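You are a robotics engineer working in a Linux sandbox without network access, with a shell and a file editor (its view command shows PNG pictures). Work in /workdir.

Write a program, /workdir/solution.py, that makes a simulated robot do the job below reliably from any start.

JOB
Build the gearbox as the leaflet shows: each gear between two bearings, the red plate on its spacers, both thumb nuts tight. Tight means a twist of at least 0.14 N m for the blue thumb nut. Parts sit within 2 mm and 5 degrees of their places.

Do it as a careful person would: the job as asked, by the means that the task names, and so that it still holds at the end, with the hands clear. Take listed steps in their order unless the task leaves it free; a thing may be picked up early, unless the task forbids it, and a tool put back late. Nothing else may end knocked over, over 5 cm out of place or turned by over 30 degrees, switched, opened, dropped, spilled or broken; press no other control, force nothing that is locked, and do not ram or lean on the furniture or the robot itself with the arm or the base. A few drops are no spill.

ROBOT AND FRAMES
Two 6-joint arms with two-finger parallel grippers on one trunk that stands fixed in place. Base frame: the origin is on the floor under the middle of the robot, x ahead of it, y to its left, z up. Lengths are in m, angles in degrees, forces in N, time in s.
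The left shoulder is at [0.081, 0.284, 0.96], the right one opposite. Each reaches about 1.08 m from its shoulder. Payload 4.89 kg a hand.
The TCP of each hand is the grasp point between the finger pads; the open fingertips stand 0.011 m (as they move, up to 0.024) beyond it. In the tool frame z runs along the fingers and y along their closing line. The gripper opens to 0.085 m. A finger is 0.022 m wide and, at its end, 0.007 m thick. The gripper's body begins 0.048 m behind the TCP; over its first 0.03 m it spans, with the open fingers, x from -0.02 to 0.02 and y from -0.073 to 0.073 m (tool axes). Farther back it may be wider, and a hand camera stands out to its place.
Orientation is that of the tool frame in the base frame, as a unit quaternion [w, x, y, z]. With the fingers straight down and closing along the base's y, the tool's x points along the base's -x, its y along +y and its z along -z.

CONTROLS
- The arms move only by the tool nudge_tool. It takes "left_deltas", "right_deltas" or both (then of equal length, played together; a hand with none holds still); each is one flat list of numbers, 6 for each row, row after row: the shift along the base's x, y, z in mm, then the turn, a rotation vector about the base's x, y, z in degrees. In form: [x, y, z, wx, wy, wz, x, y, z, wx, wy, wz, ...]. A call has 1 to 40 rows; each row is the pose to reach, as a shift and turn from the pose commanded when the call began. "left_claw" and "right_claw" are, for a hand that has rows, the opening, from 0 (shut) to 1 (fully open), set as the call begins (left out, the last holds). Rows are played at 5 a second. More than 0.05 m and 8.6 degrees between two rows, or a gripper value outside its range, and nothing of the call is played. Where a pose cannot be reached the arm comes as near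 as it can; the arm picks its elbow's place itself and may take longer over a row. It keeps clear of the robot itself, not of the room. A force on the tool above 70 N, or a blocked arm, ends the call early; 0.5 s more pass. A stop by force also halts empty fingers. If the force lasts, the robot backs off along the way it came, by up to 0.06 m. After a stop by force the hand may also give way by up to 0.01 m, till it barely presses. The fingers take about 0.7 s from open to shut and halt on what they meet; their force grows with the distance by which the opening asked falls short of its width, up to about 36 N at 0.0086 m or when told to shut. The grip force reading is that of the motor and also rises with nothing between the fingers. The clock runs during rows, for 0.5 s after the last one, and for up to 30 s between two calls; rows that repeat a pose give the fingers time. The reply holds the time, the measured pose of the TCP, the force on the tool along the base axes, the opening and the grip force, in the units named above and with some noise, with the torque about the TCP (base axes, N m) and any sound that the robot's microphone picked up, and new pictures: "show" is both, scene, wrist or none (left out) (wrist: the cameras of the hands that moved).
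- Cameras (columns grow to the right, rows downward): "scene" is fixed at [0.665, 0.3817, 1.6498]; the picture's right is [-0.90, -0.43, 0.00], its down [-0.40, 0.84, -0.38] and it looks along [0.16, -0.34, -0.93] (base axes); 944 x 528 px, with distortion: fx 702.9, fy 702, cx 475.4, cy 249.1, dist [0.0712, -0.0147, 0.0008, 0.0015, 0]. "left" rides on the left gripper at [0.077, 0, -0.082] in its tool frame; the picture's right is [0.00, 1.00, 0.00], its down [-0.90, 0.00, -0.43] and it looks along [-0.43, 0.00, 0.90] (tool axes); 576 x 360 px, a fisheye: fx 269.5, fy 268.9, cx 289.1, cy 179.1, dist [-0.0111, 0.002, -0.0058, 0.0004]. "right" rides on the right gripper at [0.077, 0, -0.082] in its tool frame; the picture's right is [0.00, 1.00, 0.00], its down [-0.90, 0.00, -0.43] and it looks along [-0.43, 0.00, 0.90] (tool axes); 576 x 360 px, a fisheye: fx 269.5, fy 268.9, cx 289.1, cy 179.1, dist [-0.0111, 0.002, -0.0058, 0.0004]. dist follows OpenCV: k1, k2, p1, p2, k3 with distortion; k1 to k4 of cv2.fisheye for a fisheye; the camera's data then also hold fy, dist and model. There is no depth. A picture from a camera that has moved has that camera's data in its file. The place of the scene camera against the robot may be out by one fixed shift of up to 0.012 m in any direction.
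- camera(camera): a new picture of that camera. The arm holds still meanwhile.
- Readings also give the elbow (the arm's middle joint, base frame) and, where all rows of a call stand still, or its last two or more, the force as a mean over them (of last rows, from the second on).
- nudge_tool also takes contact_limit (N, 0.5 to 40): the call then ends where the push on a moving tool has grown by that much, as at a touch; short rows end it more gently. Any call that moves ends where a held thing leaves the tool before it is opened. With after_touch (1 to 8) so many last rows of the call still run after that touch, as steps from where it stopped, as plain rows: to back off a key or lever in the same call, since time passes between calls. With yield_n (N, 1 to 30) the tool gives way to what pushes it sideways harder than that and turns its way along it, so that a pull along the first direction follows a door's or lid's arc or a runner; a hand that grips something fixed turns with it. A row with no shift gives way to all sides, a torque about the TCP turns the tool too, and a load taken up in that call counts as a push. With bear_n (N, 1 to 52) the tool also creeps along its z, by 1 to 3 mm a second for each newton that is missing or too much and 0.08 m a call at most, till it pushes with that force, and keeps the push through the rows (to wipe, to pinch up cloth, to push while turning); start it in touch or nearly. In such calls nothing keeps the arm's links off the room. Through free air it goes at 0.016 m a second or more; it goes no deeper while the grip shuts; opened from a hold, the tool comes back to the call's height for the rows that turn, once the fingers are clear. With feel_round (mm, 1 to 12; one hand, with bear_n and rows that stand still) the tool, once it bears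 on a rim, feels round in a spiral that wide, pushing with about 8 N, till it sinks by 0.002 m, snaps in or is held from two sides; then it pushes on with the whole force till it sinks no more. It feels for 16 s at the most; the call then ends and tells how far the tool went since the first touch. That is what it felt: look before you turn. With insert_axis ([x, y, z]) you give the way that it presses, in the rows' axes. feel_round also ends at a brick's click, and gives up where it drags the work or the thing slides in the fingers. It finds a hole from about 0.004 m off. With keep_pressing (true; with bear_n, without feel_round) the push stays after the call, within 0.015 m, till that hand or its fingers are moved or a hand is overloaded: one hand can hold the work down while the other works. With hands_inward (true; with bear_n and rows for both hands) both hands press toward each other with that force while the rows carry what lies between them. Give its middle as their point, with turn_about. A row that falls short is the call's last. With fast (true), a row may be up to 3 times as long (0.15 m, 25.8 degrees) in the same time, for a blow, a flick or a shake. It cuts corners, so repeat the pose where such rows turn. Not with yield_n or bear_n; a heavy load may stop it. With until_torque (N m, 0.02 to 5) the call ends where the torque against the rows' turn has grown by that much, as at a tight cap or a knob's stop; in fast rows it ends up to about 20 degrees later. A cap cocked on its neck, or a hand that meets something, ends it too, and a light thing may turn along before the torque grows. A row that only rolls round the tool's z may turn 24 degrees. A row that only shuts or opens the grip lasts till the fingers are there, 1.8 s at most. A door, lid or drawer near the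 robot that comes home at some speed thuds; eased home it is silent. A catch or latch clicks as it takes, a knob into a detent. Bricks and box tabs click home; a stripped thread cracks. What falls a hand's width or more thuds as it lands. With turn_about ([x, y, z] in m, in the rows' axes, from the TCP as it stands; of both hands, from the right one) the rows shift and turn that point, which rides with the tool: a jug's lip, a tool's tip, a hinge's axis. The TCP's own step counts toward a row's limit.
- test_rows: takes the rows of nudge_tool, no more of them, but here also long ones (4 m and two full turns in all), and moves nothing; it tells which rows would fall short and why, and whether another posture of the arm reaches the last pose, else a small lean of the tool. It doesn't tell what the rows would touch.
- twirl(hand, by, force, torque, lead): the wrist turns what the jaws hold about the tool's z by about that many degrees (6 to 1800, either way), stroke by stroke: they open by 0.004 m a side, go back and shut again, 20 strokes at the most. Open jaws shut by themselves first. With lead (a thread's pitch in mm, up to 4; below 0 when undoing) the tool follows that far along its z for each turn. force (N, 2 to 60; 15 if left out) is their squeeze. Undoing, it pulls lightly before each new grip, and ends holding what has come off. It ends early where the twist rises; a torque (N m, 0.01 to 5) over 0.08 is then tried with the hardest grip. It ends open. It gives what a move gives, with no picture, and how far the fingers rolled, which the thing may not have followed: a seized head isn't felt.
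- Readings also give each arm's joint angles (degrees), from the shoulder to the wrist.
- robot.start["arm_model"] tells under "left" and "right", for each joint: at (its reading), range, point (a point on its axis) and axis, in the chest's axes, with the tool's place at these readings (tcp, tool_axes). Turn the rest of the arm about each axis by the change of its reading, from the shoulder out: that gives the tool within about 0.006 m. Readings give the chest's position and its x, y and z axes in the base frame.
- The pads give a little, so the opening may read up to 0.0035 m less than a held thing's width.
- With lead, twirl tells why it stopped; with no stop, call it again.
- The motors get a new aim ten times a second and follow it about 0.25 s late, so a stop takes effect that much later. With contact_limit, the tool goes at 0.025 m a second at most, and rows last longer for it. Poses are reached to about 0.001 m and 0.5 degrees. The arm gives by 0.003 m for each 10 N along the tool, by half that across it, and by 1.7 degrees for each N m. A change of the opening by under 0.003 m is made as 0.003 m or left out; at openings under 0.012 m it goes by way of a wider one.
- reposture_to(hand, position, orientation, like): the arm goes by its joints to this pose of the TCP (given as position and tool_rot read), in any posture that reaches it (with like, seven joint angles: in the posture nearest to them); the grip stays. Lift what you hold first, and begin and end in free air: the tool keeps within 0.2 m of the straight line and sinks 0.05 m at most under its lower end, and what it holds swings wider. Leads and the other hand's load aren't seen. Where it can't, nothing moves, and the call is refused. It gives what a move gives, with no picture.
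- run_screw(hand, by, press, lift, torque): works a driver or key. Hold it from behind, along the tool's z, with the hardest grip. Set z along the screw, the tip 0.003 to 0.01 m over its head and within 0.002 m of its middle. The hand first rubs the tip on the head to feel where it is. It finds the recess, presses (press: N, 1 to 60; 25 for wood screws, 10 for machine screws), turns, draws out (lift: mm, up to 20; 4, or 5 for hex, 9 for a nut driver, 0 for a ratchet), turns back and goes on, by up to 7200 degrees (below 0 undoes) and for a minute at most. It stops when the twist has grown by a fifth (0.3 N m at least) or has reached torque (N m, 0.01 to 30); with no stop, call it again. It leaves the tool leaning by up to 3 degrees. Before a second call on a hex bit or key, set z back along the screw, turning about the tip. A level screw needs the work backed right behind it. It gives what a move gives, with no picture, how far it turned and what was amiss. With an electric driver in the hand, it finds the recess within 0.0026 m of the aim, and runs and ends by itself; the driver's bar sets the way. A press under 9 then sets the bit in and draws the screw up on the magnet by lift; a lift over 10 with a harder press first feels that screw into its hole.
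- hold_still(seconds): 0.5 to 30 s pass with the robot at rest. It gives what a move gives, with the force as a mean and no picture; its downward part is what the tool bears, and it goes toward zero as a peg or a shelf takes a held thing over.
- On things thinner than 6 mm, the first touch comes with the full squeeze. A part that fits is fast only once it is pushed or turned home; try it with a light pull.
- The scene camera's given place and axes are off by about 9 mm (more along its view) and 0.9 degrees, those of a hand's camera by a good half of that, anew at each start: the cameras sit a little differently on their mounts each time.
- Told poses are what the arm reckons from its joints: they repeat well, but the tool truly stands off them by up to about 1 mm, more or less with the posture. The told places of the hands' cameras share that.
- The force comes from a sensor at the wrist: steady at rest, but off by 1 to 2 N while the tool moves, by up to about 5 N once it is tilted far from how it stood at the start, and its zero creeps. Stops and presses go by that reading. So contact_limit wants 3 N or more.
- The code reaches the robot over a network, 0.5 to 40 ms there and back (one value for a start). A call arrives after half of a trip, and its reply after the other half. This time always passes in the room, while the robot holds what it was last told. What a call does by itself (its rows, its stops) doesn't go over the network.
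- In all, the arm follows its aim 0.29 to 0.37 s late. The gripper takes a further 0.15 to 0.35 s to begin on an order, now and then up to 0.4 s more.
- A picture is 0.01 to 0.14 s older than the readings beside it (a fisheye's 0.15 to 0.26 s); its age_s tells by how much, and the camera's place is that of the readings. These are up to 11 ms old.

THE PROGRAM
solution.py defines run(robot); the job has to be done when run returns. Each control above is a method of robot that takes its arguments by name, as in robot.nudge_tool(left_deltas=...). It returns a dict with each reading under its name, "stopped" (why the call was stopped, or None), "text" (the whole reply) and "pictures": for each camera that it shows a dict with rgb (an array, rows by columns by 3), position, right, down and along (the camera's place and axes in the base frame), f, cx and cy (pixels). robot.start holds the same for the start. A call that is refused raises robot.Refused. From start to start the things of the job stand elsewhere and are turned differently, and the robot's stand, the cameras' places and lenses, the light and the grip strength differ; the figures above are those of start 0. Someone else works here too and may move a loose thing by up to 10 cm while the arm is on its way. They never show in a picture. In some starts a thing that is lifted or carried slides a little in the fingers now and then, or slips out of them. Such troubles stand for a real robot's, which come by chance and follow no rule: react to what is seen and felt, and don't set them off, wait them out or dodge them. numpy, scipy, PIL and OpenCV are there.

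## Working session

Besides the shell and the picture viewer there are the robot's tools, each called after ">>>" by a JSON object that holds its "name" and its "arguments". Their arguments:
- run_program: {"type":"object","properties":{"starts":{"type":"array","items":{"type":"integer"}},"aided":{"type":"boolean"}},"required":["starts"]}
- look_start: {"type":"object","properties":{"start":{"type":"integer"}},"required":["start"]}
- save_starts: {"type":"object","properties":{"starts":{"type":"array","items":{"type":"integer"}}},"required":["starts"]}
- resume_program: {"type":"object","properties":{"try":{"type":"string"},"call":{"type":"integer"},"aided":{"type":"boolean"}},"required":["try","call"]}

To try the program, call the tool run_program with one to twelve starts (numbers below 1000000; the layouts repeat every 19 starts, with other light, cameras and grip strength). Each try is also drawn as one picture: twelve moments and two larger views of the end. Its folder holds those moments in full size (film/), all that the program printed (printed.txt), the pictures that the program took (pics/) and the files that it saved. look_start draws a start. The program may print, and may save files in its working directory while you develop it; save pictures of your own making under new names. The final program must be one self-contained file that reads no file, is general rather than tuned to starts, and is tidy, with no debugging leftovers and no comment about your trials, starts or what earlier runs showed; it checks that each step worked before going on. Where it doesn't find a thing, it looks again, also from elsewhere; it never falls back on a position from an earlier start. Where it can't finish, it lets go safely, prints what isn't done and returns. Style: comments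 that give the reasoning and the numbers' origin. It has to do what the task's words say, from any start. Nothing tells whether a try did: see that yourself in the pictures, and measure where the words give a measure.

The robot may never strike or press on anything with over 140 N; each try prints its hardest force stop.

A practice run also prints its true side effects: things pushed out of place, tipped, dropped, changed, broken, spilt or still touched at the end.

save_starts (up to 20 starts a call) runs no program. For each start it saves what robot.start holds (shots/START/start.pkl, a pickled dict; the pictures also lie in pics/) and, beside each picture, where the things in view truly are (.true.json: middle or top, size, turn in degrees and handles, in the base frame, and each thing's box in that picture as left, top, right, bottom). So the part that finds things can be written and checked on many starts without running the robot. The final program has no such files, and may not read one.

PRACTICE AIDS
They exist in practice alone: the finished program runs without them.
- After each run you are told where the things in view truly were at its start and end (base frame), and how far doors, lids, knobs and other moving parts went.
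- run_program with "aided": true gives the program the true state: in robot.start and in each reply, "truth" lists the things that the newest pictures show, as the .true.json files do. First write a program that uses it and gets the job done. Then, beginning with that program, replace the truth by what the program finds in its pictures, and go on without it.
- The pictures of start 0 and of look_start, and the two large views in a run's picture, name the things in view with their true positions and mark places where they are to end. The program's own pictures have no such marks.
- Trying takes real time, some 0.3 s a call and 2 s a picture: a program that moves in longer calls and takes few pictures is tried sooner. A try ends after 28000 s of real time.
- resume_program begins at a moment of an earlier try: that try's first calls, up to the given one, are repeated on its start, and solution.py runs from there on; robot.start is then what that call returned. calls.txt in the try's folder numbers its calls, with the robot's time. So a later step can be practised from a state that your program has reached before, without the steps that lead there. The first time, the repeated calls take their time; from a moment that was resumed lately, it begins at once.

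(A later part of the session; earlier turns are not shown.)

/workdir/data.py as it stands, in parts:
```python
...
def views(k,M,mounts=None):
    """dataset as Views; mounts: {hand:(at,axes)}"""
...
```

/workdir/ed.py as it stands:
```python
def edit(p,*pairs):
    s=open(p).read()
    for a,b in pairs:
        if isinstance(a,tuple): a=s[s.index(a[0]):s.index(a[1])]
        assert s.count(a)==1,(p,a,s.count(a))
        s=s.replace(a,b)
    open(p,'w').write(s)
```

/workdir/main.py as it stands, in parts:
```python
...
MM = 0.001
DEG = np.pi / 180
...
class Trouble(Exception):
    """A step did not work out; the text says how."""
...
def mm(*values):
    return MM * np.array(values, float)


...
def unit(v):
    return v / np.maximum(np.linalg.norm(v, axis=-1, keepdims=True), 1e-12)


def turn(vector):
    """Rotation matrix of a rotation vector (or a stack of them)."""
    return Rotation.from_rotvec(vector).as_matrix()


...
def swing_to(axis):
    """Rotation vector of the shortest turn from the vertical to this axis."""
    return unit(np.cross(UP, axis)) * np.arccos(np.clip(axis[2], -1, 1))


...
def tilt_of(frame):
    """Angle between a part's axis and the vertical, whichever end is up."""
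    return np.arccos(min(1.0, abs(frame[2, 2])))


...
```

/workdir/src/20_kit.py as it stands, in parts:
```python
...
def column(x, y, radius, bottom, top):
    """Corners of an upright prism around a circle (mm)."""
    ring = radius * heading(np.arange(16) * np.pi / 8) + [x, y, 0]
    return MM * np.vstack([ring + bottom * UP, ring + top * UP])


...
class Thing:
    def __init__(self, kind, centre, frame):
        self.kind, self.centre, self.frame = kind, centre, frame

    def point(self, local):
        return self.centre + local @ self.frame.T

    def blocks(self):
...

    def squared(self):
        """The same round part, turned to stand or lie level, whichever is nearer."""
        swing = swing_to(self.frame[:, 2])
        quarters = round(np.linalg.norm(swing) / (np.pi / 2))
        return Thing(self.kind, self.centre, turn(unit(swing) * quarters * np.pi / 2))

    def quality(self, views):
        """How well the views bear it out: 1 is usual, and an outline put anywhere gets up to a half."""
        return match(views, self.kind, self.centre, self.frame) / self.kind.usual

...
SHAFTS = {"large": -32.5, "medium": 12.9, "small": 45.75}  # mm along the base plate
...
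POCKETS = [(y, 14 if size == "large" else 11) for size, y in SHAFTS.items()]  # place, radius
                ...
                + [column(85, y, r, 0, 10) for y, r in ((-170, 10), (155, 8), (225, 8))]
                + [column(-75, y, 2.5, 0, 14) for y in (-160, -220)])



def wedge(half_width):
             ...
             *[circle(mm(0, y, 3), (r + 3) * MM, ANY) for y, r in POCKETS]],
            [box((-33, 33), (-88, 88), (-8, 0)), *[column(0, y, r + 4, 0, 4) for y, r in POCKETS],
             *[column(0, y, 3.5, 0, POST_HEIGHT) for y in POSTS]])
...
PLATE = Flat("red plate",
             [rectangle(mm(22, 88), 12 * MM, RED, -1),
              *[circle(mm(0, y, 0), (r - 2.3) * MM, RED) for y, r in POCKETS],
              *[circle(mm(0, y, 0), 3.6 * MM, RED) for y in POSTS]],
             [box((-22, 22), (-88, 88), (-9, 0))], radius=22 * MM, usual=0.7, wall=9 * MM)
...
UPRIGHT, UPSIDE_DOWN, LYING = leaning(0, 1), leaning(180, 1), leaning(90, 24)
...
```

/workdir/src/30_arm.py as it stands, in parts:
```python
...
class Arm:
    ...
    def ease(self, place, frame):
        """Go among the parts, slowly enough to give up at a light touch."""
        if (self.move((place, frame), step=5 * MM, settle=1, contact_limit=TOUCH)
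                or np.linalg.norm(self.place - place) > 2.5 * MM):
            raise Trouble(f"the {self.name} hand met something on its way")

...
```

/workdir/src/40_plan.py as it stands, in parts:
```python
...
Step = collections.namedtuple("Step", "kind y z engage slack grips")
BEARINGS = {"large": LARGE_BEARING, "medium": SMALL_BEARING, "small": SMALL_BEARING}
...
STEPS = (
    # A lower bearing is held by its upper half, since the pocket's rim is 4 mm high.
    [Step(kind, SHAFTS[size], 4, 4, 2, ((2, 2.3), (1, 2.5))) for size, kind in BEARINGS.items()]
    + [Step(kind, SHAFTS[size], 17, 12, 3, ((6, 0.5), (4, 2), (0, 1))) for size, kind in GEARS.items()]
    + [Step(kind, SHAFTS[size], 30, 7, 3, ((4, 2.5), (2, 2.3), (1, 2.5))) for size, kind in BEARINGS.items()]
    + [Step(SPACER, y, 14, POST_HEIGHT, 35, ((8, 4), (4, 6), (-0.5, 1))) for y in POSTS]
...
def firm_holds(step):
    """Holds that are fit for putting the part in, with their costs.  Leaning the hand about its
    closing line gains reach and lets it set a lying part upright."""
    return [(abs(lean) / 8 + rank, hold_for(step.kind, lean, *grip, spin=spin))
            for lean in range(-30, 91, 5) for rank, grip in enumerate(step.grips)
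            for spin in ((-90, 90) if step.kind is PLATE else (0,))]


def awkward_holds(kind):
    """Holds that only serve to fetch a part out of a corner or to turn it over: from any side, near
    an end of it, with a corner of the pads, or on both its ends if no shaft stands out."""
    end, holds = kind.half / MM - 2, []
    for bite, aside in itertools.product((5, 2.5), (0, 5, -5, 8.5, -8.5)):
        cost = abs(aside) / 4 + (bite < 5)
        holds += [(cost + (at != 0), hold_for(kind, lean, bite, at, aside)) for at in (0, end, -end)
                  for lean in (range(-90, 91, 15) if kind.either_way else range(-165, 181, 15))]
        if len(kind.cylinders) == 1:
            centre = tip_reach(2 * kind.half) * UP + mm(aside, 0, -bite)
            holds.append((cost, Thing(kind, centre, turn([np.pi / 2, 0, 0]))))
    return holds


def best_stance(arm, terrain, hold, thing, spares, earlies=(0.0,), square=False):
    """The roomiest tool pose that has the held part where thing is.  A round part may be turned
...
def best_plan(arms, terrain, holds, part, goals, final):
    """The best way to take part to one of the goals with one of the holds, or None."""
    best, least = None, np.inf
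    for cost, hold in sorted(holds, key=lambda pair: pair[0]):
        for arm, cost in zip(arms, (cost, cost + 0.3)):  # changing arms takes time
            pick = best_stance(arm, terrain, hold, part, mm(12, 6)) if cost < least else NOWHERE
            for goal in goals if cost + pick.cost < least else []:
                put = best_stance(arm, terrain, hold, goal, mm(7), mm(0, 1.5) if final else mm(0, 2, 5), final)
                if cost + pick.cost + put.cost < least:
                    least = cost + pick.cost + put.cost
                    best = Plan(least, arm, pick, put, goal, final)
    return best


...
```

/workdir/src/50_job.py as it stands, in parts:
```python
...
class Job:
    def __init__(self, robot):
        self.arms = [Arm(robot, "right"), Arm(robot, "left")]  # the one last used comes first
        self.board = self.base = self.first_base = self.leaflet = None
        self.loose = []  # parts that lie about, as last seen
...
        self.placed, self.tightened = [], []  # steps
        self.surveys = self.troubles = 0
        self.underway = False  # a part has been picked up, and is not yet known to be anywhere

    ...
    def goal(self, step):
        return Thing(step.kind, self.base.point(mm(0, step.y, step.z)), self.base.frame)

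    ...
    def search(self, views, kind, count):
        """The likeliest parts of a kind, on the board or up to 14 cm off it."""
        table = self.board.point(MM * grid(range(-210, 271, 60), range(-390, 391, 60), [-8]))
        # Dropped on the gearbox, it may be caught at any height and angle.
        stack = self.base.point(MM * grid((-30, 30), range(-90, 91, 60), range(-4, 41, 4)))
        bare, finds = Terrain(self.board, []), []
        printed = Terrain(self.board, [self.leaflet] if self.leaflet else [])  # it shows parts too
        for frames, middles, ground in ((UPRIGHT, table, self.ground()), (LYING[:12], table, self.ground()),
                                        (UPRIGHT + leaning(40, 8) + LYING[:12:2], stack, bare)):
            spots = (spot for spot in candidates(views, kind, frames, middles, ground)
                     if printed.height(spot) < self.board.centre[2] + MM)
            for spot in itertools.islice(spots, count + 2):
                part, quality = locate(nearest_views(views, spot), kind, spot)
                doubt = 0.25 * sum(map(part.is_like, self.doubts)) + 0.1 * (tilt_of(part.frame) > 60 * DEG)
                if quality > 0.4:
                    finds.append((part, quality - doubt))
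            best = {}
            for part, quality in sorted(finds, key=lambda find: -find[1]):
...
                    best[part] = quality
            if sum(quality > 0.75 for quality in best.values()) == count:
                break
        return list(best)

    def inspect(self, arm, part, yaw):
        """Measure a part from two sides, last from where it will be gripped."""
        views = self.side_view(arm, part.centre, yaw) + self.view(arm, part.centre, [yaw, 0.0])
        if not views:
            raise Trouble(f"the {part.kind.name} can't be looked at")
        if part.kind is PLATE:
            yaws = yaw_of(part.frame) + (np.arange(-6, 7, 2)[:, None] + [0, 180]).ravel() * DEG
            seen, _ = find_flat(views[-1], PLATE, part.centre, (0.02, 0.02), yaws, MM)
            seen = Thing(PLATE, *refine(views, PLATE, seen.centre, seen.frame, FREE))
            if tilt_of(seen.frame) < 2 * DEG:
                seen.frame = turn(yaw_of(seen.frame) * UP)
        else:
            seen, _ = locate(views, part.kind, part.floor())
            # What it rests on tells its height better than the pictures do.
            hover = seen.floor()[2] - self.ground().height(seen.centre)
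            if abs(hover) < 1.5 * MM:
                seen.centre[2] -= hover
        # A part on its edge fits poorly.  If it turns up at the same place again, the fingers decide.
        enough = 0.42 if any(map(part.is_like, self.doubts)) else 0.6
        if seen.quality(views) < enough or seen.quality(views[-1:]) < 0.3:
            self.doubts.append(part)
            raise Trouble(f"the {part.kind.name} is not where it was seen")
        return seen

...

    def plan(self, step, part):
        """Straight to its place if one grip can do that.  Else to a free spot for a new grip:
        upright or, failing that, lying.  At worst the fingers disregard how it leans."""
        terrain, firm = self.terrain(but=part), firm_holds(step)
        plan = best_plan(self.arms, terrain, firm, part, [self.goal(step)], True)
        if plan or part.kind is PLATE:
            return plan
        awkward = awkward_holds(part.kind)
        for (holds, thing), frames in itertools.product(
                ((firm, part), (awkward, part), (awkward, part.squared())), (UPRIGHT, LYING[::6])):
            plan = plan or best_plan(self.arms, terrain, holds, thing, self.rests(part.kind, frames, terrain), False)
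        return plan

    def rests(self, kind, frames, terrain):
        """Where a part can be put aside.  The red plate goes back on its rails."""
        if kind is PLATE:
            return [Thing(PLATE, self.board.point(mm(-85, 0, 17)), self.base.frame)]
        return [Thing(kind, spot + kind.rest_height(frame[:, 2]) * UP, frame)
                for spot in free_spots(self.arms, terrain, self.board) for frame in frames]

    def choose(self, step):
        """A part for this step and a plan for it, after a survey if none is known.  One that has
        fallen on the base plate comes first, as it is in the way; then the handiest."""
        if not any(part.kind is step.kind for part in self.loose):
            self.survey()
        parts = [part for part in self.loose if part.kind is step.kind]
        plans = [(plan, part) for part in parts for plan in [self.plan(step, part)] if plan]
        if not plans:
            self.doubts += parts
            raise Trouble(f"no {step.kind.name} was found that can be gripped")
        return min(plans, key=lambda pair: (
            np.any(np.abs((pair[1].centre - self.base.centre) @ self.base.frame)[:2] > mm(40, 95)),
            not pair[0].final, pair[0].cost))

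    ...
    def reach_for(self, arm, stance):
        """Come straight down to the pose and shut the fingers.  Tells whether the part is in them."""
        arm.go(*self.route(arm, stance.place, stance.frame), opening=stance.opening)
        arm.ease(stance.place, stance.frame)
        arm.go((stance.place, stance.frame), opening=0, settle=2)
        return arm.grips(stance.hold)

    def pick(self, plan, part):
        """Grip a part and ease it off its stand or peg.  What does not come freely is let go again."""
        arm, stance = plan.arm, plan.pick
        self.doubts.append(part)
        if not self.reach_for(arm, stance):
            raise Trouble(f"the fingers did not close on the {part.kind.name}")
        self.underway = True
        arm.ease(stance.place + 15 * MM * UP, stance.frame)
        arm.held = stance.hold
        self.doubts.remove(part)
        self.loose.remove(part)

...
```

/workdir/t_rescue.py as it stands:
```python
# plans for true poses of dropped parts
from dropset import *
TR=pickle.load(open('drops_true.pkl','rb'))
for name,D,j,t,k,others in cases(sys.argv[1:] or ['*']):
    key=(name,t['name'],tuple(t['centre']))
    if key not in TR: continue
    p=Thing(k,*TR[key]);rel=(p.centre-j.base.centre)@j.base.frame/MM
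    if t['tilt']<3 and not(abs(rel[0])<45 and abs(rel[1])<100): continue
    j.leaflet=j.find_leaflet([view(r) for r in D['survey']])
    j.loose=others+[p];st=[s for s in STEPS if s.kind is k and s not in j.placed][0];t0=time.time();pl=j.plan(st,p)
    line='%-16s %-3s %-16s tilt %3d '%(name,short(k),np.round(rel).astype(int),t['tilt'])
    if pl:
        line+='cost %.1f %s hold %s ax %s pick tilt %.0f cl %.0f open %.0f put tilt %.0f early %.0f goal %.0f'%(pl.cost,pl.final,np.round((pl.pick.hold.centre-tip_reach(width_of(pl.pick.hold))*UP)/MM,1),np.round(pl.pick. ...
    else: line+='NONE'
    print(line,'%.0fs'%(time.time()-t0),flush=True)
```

View /workdir/v/pics.png

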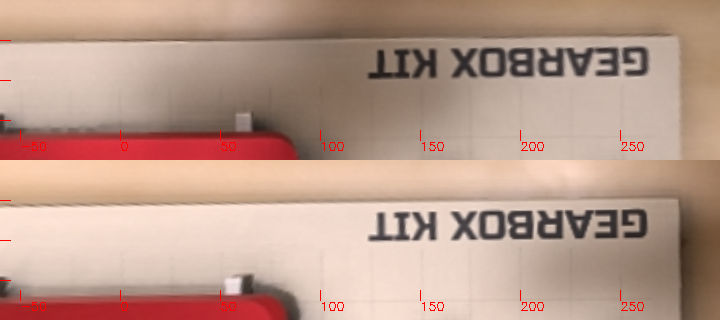

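```bash
cd /workdir && export OMP_NUM_THREADS=1 OPENBLAS_NUM_THREADS=1 && python3 - <<'EOF'
from ed import edit
edit('src/20_kit.py',
('''                + [column(-75, y, 2.5, 0, 14) for y in (-160, -220)])


''','''                + [column(-75, y, 2.5, 0, 14) for y in (-160, -220)])
TITLE = mm(-138, 195, 0), mm(14, 78)  # printed on it: middle and half size

'''),
('''    def __init__(self, kind, centre, frame):
        self.kind, self.centre, self.frame = kind, centre, frame

    def point(self, local):
        return self.centre + local @ self.frame.T
''','''    """One of a kind, and where it is.  belief: how credible the find is, on the scale of quality()."""

    def __init__(self, kind, centre, frame):
        self.kind, self.centre, self.frame, self.belief = kind, centre, frame, 1.0

    def point(self, local):
        return self.centre + local @ self.frame.T

    def is_over(self, other, middle, half):
        """Whether its centre is over a rectangle that is given in the other's frame."""
        return bool(np.all(np.abs((self.centre - other.point(middle)) @ other.frame)[:2] < half))
'''),
("column(0, y, r + 4, 0, 4) for y, r in POCKETS","column(0, y, r + 4, 0, 3.5) for y, r in POCKETS"))
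edit('src/40_plan.py',
('''    # A lower bearing is held by its upper half, since the pocket's rim is 4 mm high.
    [Step(kind, SHAFTS[size], 4, 4, 2, ((2, 2.3), (1, 2.5))) for size, kind in BEARINGS.items()]''',
'''    # A lower bearing is held by its upper half, since the pocket's rim reaches to its middle.
    # With any less, the fingertips' rounded ends would ride up over it.
    [Step(kind, SHAFTS[size], 4, 4, 2.7, ((2, 2.3),)) for size, kind in BEARINGS.items()]'''),
('((4, 2.5), (2, 2.3), (1, 2.5)))','((4, 2.5), (2, 2.3)))'),
('''    end, holds = kind.half / MM - 2, []
    for bite, aside in itertools.product((5, 2.5), (0, 5, -5, 8.5, -8.5)):
''','''    if kind is PLATE:
        return [(cost + abs(y) / 20, Thing(PLATE, hold.point(mm(0, y, 0)), hold.frame))
                for cost, hold in firm_holds(step) if cost < 5 for y in range(-75, 76, 15)]
    end, holds = kind.half / MM - 1.5, []
    for bite, aside in itertools.product((5.5, 3.5), (0, 5, -5, 8.5, -8.5)):
'''),
('def awkward_holds(kind):','def awkward_holds(step):'),
('''    if kind is PLATE:
        return [(cost + abs''','''    kind = step.kind
    if kind is PLATE:
        return [(cost + abs'''),
("best_stance(arm, terrain, hold, part, mm(12, 6))","best_stance(arm, terrain, hold, part, mm(12, 6, 3))"))
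edit('src/50_job.py',
("self.doubts = []  # finds that a close look or a grip did not bear out","self.doubts = collections.deque(maxlen=3)  # the last finds that a look or a grip did not bear out"),
(('                doubt = 0.25 * sum(map','    def inspect('),'''                part.belief = quality - self.doubt(part)
                if quality > 0.4:
                    finds.append(part)
            best = []
            for part in sorted(finds, key=lambda part: -part.belief):
                if len(best) < count and not any(map(part.is_like, best)):
                    best.append(part)
            if sum(part.belief > 0.75 for part in best) == count:
                break
        return best

    def doubt(self, part):
        """What speaks against a find: a let-down there before, the letters of the board's title,
        and a lying pose, whose straight outline fits many an edge."""
        return (0.25 * sum(map(part.is_like, self.doubts)) + 0.2 * part.is_over(self.board, *TITLE)
                + 0.1 * (tilt_of(part.frame) > 60 * DEG))

'''),
('''        # A part on its edge fits poorly.  If it turns up at the same place again, the fingers decide.
        enough = 0.42 if any(map(part.is_like, self.doubts)) else 0.6
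        if seen.quality(views) < enough or seen.quality(views[-1:]) < 0.3:
''','''        # A part that lies among others fits poorly, so in doubt the fingers decide.
        if seen.quality(views) < 0.48 or seen.quality(views[-1:]) < 0.3:
'''),
(('    def plan(self, step, part):','    def rests('),'''    def plan(self, step, part):
        """Straight to its place if one grip can do that.  Else to a free spot for a new grip:
        upright or, failing that, lying.  At worst the fingers disregard how it leans."""
        terrain, firm, awkward = self.terrain(but=part), firm_holds(step), awkward_holds(step)
        plan = best_plan(self.arms, terrain, firm, part, [self.goal(step)], True)
        for holds, thing in (firm, part), (awkward, part), (awkward, part.squared()):
            for frames in UPRIGHT, LYING[::6]:
                plan = plan or best_plan(self.arms, terrain, holds, thing,
                                         self.rests(part.kind, frames, terrain), False)
        return plan

'''),
('''        fallen on the base plate comes first, as it is in the way; then the handiest."""''',
 '''        fallen on the base plate comes first, as it is in the way; then the credible and handy ones."""'''),
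('''            np.any(np.abs((pair[1].centre - self.base.centre) @ self.base.frame)[:2] > mm(40, 95)),
            not pair[0].final, pair[0].cost))''','''            not pair[1].is_over(self.base, np.zeros(3), mm(40, 95)), pair[1].belief < 0.6,
            not pair[0].final, pair[0].cost))'''),
('''        self.doubts.append(part)
        if not self.reach_for(arm, stance):
            raise Trouble(f"the fingers''','''        if not self.reach_for(arm, stance):
            self.doubts.append(part)
            raise Trouble(f"the fingers'''),
('''        self.doubts.remove(part)
''',''))
edit('src/20_kit.py',
(('    def squared(self):','    def quality(self, views):'),'''    def squared(self):
        """The same, turned to stand or lie level, whichever is nearer."""
        swing = swing_to(self.frame[:, 2])
        angle = np.linalg.norm(swing)
        return Thing(self.kind, self.centre, turn(unit(swing) * (round(angle / (90 * DEG)) * 90 * DEG - angle)) @ self.frame)

'''))
edit('src/30_arm.py',
('''            raise Trouble(f"the {self.name} hand met something on its way")''','''            raise Trouble(f"the {self.name} hand did not get there: {self.reply['stopped'] or 'it met something'}")'''))
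EOF
./build.sh; python3 t_rescue.py '027_*' | cut -c1-150
```

```text
(no output)
```

```bash
cd /workdir && ls && wc -l src/*.py
```

```text
__pycache__
bites.txt
build.sh
cal1.pkl
cal1.py
cal1b.py
cal2.py
cal3.py
collect_main.py
collect_solution.py
data.py
dev.py
devrun.py
drops
drops_a.txt
drops_found.pkl
drops_true.pkl
dropset.py
ed.py
frozen
good
logs.py
main.py
mk_drops.py
mk_true.py
mkdev.sh
mont.py
mounts.pkl
pics
runs
shots
solution.py
src
src_v1
start0
t1.py
t_avg.py
t_bite.py
t_cal.py
t_close.py
t_dbg.py
t_drift.py
t_drops.py
t_feat.py
t_feels.py
t_find.py
t_flat.py
t_hard.py
t_home.py
t_insp.py
t_insp2.py
t_last.py
t_leaf.py
t_leaf2.py
t_leaf3.py
t_mg.py
t_pecks.py
t_pics.py
t_plan.py
t_plate.py
t_rad.py
t_rescue.py
t_s20.py
t_survey.py
t_tmp.py
v
xlib.py
   91 src/00_head.py
  267 src/10_view.py
  309 src/20_kit.py
  242 src/30_arm.py
  130 src/40_plan.py
  505 src/50_job.py
 1544 total
```

```bash
cd /workdir && cat src/00_head.py src/10_view.py
```

```text
"""Build the gearbox in the leaflet's order: lower bearings, gears, upper bearings,
spacers, red plate, thumb nuts.

Each hand first calibrates its own camera on the base plate.  Every part is then found
by fitting its outline to close-up pictures, gripped in a way that a reach and clearance
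model allows, checked in the hand, and let down until it is felt to be home.
Lengths are in metres and angles in radians unless a name says otherwise.
"""
import collections
import copy
import functools
import itertools

import cv2
import numpy as np
from scipy.optimize import least_squares
from scipy.spatial.transform import Rotation

MM = 0.001
DEG = np.pi / 180
UP = np.array([0.0, 0.0, 1.0])


class Trouble(Exception):
    """A step did not work out; the text says how."""


# ---------------------------------------------------------------- geometry

DOWN = np.diag([-1.0, 1.0, -1.0])  # fingers straight down, camera towards the robot


def mm(*values):
    return MM * np.array(values, float)


def grid(*axes):
    """All combinations of the values on the axes, one to a row."""
    return np.array(list(itertools.product(*axes)), float)


def unit(v):
    return v / np.maximum(np.linalg.norm(v, axis=-1, keepdims=True), 1e-12)


def turn(vector):
    """Rotation matrix of a rotation vector (or a stack of them)."""
    return Rotation.from_rotvec(vector).as_matrix()


def turn_between(a, b):
    """Rotation vector that takes orientation a to orientation b."""
    return Rotation.from_matrix(b @ a.T).as_rotvec()


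def heading(angle):
    return np.stack([np.cos(angle), np.sin(angle), np.zeros_like(angle)], -1)


def wrap(angle):
    return (angle + np.pi) % (2 * np.pi) - np.pi


def swing_to(axis):
    """Rotation vector of the shortest turn from the vertical to this axis."""
    return unit(np.cross(UP, axis)) * np.arccos(np.clip(axis[2], -1, 1))


def carried(points, place, frame):
    """Points given in the tool frame, in the base frame, for one pose or a stack of them."""
    return place[..., None, :] + points @ np.swapaxes(frame, -1, -2)


def tilt_of(frame):
    """Angle between a part's axis and the vertical, whichever end is up."""
    return np.arccos(min(1.0, abs(frame[2, 2])))


def yaw_of(frame):
    return np.arctan2(frame[1, 0], frame[0, 0])


def tool_frame(yaw, swing=(0.0, 0.0, 0.0)):
    return turn(swing) @ turn(UP * yaw) @ DOWN


def yaw_and_swing(frame):
    swing = swing_to(-frame[:, 2])
    return yaw_of(turn(-swing) @ frame @ DOWN), swing


# ---------------------------------------------------------------- the gripper's shape

FULL_OPENING = 0.085


def tip_reach(opening):
    """How far the fingertips stand beyond the TCP: they swing on a linkage (touched on a table)."""
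    return np.interp(opening, [0.0, 0.012, 0.025, 0.038, 0.051, 0.064, 0.085],
                     [0.0238, 0.0245, 0.024, 0.0229, 0.0208, 0.018, 0.0111])


def finger_blocks(opening):
    """Convex pieces of both fingers in the tool frame, by their eight corners."""
    gap, tip = opening / 2 / MM, tip_reach(opening) / MM
    # Each between two cross-sections (half width, inner y, outer y, z in mm):
    # the thin end, the pad behind it, the linkage.
    pieces = [((11, gap, gap + 7, tip), (11, gap, gap + 7, tip - 6)),
              ((11, gap, gap + 14, tip - 7), (11, gap, gap + 14, tip - 38)),
              ((19, gap + 1, gap + 24, tip - 39), (19, 8, 58 + gap / 3, -58))]
    return MM * np.array([[(sx * half, side * y, z) for half, inner, outer, z in piece
                           for sx in (-1, 1) for y in (inner, outer)]
                          for piece in pieces for side in (-1, 1)])


def spread(corners, step):
    """Points all through a block given by eight corners, at most step apart."""
    points = corners.reshape(2, 2, 2, 3)
    for _ in range(3):
        count = int(np.linalg.norm(points[1] - points[0], axis=-1).max() / step) + 2
        points = np.moveaxis(np.linspace(points[0], points[1], count), 0, 2)
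    return points.reshape(-1, 3)


def box(xs, ys, zs):
    return MM * grid(xs, ys, zs)


# Behind the fingers, in the tool frame: knuckles, body and wrist, camera, cable plug.
HAND = np.vstack([spread(block, 0.016) for block in (
    box((-20, 20), (-73, 73), (-78, -48)), box((-40, 40), (-40, 40), (-200, -78)),
    box((60, 105), (-22, 22), (-125, -72)), box((-62, -30), (-18, 18), (-140, -90)))])


# ---------------------------------------------------------------- pictures

# Cues that an edge can show in.  The first four have a sign: brighter, warmer (orange against
# blue), redder or busier (as gear teeth are) on the outside.  ANY is an edge of either sign.
LIGHT, WARM, RED, BUSY, ANY = range(5)


def sample(image, pixels):
    """Bilinear values at an array of pixels; zero outside the image."""
    flat = np.float32(pixels).reshape(-1, 2)
    rows = np.zeros((len(flat) // 1024 + 1, 1024, 2), np.float32)  # remap wants a picture's shape
    rows.reshape(-1, 2)[:len(flat)] = flat
    values = cv2.remap(image, rows, None, cv2.INTER_LINEAR).reshape(-1, *image.shape[2:])
    return values[:len(flat)].reshape(pixels.shape[:-1] + image.shape[2:])


def blur(image, sigma):
    return cv2.GaussianBlur(image, (0, 0), sigma)


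def cue_images(rgb):
    """The signed cues, as ratios, which a shadow does not change."""
    red, green, blue = cv2.split(np.float32(rgb))
    grey = (red + green + blue) / 3
    light, level = np.log(grey + 12), blur(grey, 6) + 12
    slope = np.hypot(*np.gradient(blur(light, 0.7)))
    busy = np.log(1 + blur(slope, 1.3) / (np.median(slope) + 0.003))
    return light, (red - blue) / level, (red - green) / level, busy


def edge_fields(rgb, clear):
    """For each cue, the gradient over the strongest one nearby, so that faint edges count like
    strong ones.  For ANY the angle is doubled, which drops the sign."""
    fields = []
    for image in cue_images(rgb):
        dy, dx = np.gradient(blur(image, 0.7))
        size = np.hypot(dx, dy)
        grain = 2.5 * np.median(size[clear > 0]) + 0.004  # most of a picture is plain
        fields.append((dx + 1j * dy) * clear / (blur(cv2.dilate(size, np.ones((3, 3))), 1) + grain))
    fields.append(fields[LIGHT] ** 2 / (np.abs(fields[LIGHT]) + 0.05))
    return [np.float32(np.dstack([f.real, f.imag])) for f in fields]


class View:
    """One picture of a hand camera.  Its pose follows from the tool's pose and the arm's mount."""

    def __init__(self, picture, arm):
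        self.rgb, self.lens, self.arm = picture["rgb"], picture, arm
        self.tool, self.frame = arm.place, arm.frame
        # The pixels that show the scene: inside the lens's circle and off the fingers.
        self.clear = np.zeros(self.rgb.shape[:2], np.uint8)
        cv2.circle(self.clear, (int(picture["cx"]), int(picture["cy"])), int(1.04 * picture["f"]), 1, -1)
        self.clear[[0, 1, -2, -1]] = 0
        self.clear *= self.uncovered(self.tool + finger_blocks(arm.opening) @ self.frame.T)
        fields = np.vstack(edge_fields(self.rgb, self.clear))
        self.sharp, self.soft = np.int16(1000 * fields), np.int16(1000 * blur(fields, 1.3))

    @property
    def eye(self):
        return self.tool + self.frame @ self.arm.camera_at

    def project(self, points):
        """Pixels of points in the base frame, by OpenCV's fisheye model."""
        seen = (points - self.eye) @ (self.frame @ self.arm.camera_axes)
        off_axis = np.hypot(seen[..., 0], seen[..., 1]) + 1e-12
        angle = np.minimum(np.arctan2(off_axis, seen[..., 2]), 1.5)
        bent = angle * np.polyval(np.r_[self.lens["dist"][::-1], 1.0], angle * angle) / off_axis
        return np.stack([seen[..., 0] * bent * self.lens["f"] + self.lens["cx"],
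                         seen[..., 1] * bent * self.lens["fy"] + self.lens["cy"]], -1)

    def uncovered(self, blocks):
        """The pixels that these convex blocks leave free."""
        free = np.ones(self.rgb.shape[:2], np.uint8)
        for block in blocks:
            corners = cv2.convexHull(np.int32(np.round(self.project(block))))
            cv2.fillConvexPoly(free, corners, 0)
            cv2.polylines(free, [corners], True, 0, 4)
        return free

    def without(self, things):
        """The same view, in which what these things cover counts neither for nor against a fit."""
        view = copy.copy(self)
        view.clear = self.clear * self.uncovered(block for thing in things for block in thing.blocks())
        return view

    def erase(self, things):
        """Wipe out the edges that these things account for, so that nothing else is made of them.
        Whatever lies on top of them keeps its edges."""
        free = np.ones_like(self.clear)
        for thing in things:
            probe = Probe(self, thing.kind, thing.centre, thing.frame)
            for pixel in np.int32(probe.pixels[probe.agreement(np.zeros(2), soft=True) > 0.15] + 0.5):
                cv2.circle(free, pixel.tolist(), 3, 0, -1)
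        gone = np.tile(free, (ANY + 1, 1)) == 0
        self.sharp[gone] = self.soft[gone] = 0

    def shows(self, points):
        return sample(self.clear, self.project(points)) > 0


# ---------------------------------------------------------------- fitting outlines

# An outline is an array with a row for each sample: point, tangent, outward, cue, weight.
POINT, TANGENT, OUTWARD, CUE, WEIGHT = slice(0, 3), slice(3, 6), slice(6, 9), 9, 10


def outline(points, tangents, outward, cue, weight=1.0):
    rows = np.empty((len(points), 11))
    rows[:, POINT], rows[:, TANGENT], rows[:, OUTWARD] = points, tangents, outward
    rows[:, CUE], rows[:, WEIGHT] = cue, weight
    return rows


def circle(centre, radius, cue, weight=1.0):
    count = max(14, int(2.5 * radius / MM))
    out = heading(np.arange(count) * 2 * np.pi / count)
    return outline(centre + radius * out, np.cross(UP, out), out, cue, weight)


def rectangle(half, corner, cue, weight=1.0, step=0.004):
    """The straight sides of a rectangle with rounded corners."""
    sides = []
    for across, along in (0, 1), (1, 0):
        spots = np.linspace(-1, 1, int(2 * half[along] / step)) * (half[along] - corner)
        for out in np.eye(3)[across], -np.eye(3)[across]:
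            points = half[across] * out + np.outer(spots, np.eye(3)[along])
            sides.append(outline(points, np.eye(3)[along], out, cue, weight))
    return np.vstack(sides)


class Probe:
    """A thing's outline as it would appear in one view."""

    def __init__(self, view, kind, centre, frame):
        self.view, self.centre = view, centre
        rows = kind.edges((view.eye - centre) @ frame)
        self.points = centre + rows[:, POINT] @ frame.T
        # Across the edge as the camera sees it, pointing outward.
        across = unit(np.cross(rows[:, TANGENT] @ frame.T, self.points - view.eye))
        across *= np.where(np.sum(across * (rows[:, OUTWARD] @ frame.T), 1) < 0, -1, 1)[:, None]
        self.pixels = view.project(self.points)
        step = (view.project(self.points + 1e-4 * across) - self.pixels) / 1e-4
        self.normal, self.pull = unit(step), across * np.linalg.norm(step, axis=1, keepdims=True)
        angle = np.arctan2(step[:, 1], step[:, 0]) * np.where(rows[:, CUE] == ANY, 2, 1)
        weights = rows[:, WEIGHT] * sample(view.clear, self.pixels)
        self.expected = np.float32(heading(angle)[:, :2] * weights[:, None] / 1000)
        self.layer = np.float32(rows[:, CUE] * len(view.clear))
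        self.seen = np.abs(weights).sum()

    def agreement(self, shifts, soft=False):
        """How well each sample meets an edge of its sort, for stacks of pixel shifts."""
        pixels = np.float32(self.pixels) + np.float32(shifts)
        pixels[..., 1] = np.clip(pixels[..., 1], 0, len(self.view.clear) - 1) + self.layer
        found = sample(self.view.soft if soft else self.view.sharp, pixels)
        return found[..., 0] * self.expected[:, 0] + found[..., 1] * self.expected[:, 1]

    def equations(self, window):
        """Normal equations for the shift and turn that bring the samples onto nearby edges."""
        offsets = np.linspace(-2.5, 2.5, 15) * window
        votes = np.maximum(self.agreement(offsets[:, None, None] * self.normal), 0) ** 3
        votes *= np.exp(-0.5 * (offsets[:, None] / window) ** 2)
        slopes = np.c_[self.pull, np.cross(self.points - self.centre, self.pull)]
        weights = np.sqrt(votes.sum(0)) + 1e-9
        return (slopes.T * weights) @ slopes, slopes.T @ (offsets @ votes / weights)


def match(views, kind, centre, frame):
    """Mean agreement of the outline with the views: about 0.6 for a good fit, 0 for none."""
    probes = [Probe(view, kind, centre, frame) for view in views]
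    return sum(p.agreement(np.zeros(2)).sum() for p in probes) / (sum(p.seen for p in probes) + 5)


def refine(views, kind, centre, frame, freedoms, windows=(2.0, 2.0, 1.5, 1.5, 1.0, 1.0, 1.0)):
    """Draw an outline onto the edges.  freedoms: the shifts and turns allowed, as rows of six."""
    for window in windows:
        # Damping keeps still what the pictures can't tell: 6 mm or 30 degrees weigh as a pixel.
        matrix, vector = np.diag([3e4] * 3 + [3.0] * 3), np.zeros(6)
        for view in views:
            more, further = Probe(view, kind, centre, frame).equations(window)
            matrix, vector = matrix + more, vector + further
        step = np.linalg.solve(freedoms @ matrix @ freedoms.T, freedoms @ vector) @ freedoms
        centre, frame = centre + step[:3], turn(step[3:]) @ frame
    return centre, frame


FREE = np.eye(6)
SLIDING = FREE[[0, 1]]
LEVEL = FREE[[0, 1, 2, 5]]
FLAT = FREE[[0, 1, 5]]


def search_flat(view, kind, around, half, yaws, pitch):
    """Best place and frame of a flat outline at around's height, by correlation in plan view."""
    rows = kind.edges(UP)
    rim = int(np.linalg.norm(rows[:, :2], axis=1).max() / pitch) + 2
    xs, ys = (pitch * np.arange(-int(h / pitch) - rim, int(h / pitch) + rim + 1) for h in half)
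    plan = around + np.stack(np.meshgrid(xs, ys, [0.0]), -1)[:, :, 0]
    pixels = view.project(plan)
    fields = edge_fields(sample(view.rgb, pixels), sample(view.clear, pixels))
    planes = np.array([blur(field, 1.2) for field in fields]).transpose(0, 3, 1, 2).copy()
    cues, best = rows[:, CUE].astype(int), (-np.inf,)
    for yaw in yaws:
        frame = turn(yaw * UP)
        cells = rim + np.int32(np.round(rows[:, POINT] @ frame.T / pitch))
        outward = rows[:, OUTWARD] @ frame.T
        angles = np.arctan2(outward[:, 1], outward[:, 0]) * np.where(cues == ANY, 2, 1)
        total = np.zeros((len(ys) - 2 * rim, len(xs) - 2 * rim), np.float32)
        for (x, y, _), cue, expected in zip(cells, cues, heading(angles) * rows[:, WEIGHT, None]):
            for plane, factor in zip(planes[cue], np.float32(expected)):
                total += factor * plane[y:y + total.shape[0], x:x + total.shape[1]]
        y, x = np.unravel_index(total.argmax(), total.shape)
        if total[y, x] > best[0]:
            best = total[y, x], plan[y + rim, x + rim], frame
    return best[1:]


def find_flat(view, kind, around, half, yaws, pitch, rises=(0,), freedoms=FLAT):
    """A flat thing anywhere within half of around, tried at several heights, and its match."""
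    poses = [refine([view], kind, *search_flat(view, kind, around + rise * UP, half, yaws, pitch),
                    freedoms, (3, 3, 2, 2, 1.5, 1)) for rise in rises]
    scores = [match([view], kind, *pose) for pose in poses]
    return Thing(kind, *poses[np.argmax(scores)]), max(scores)
```

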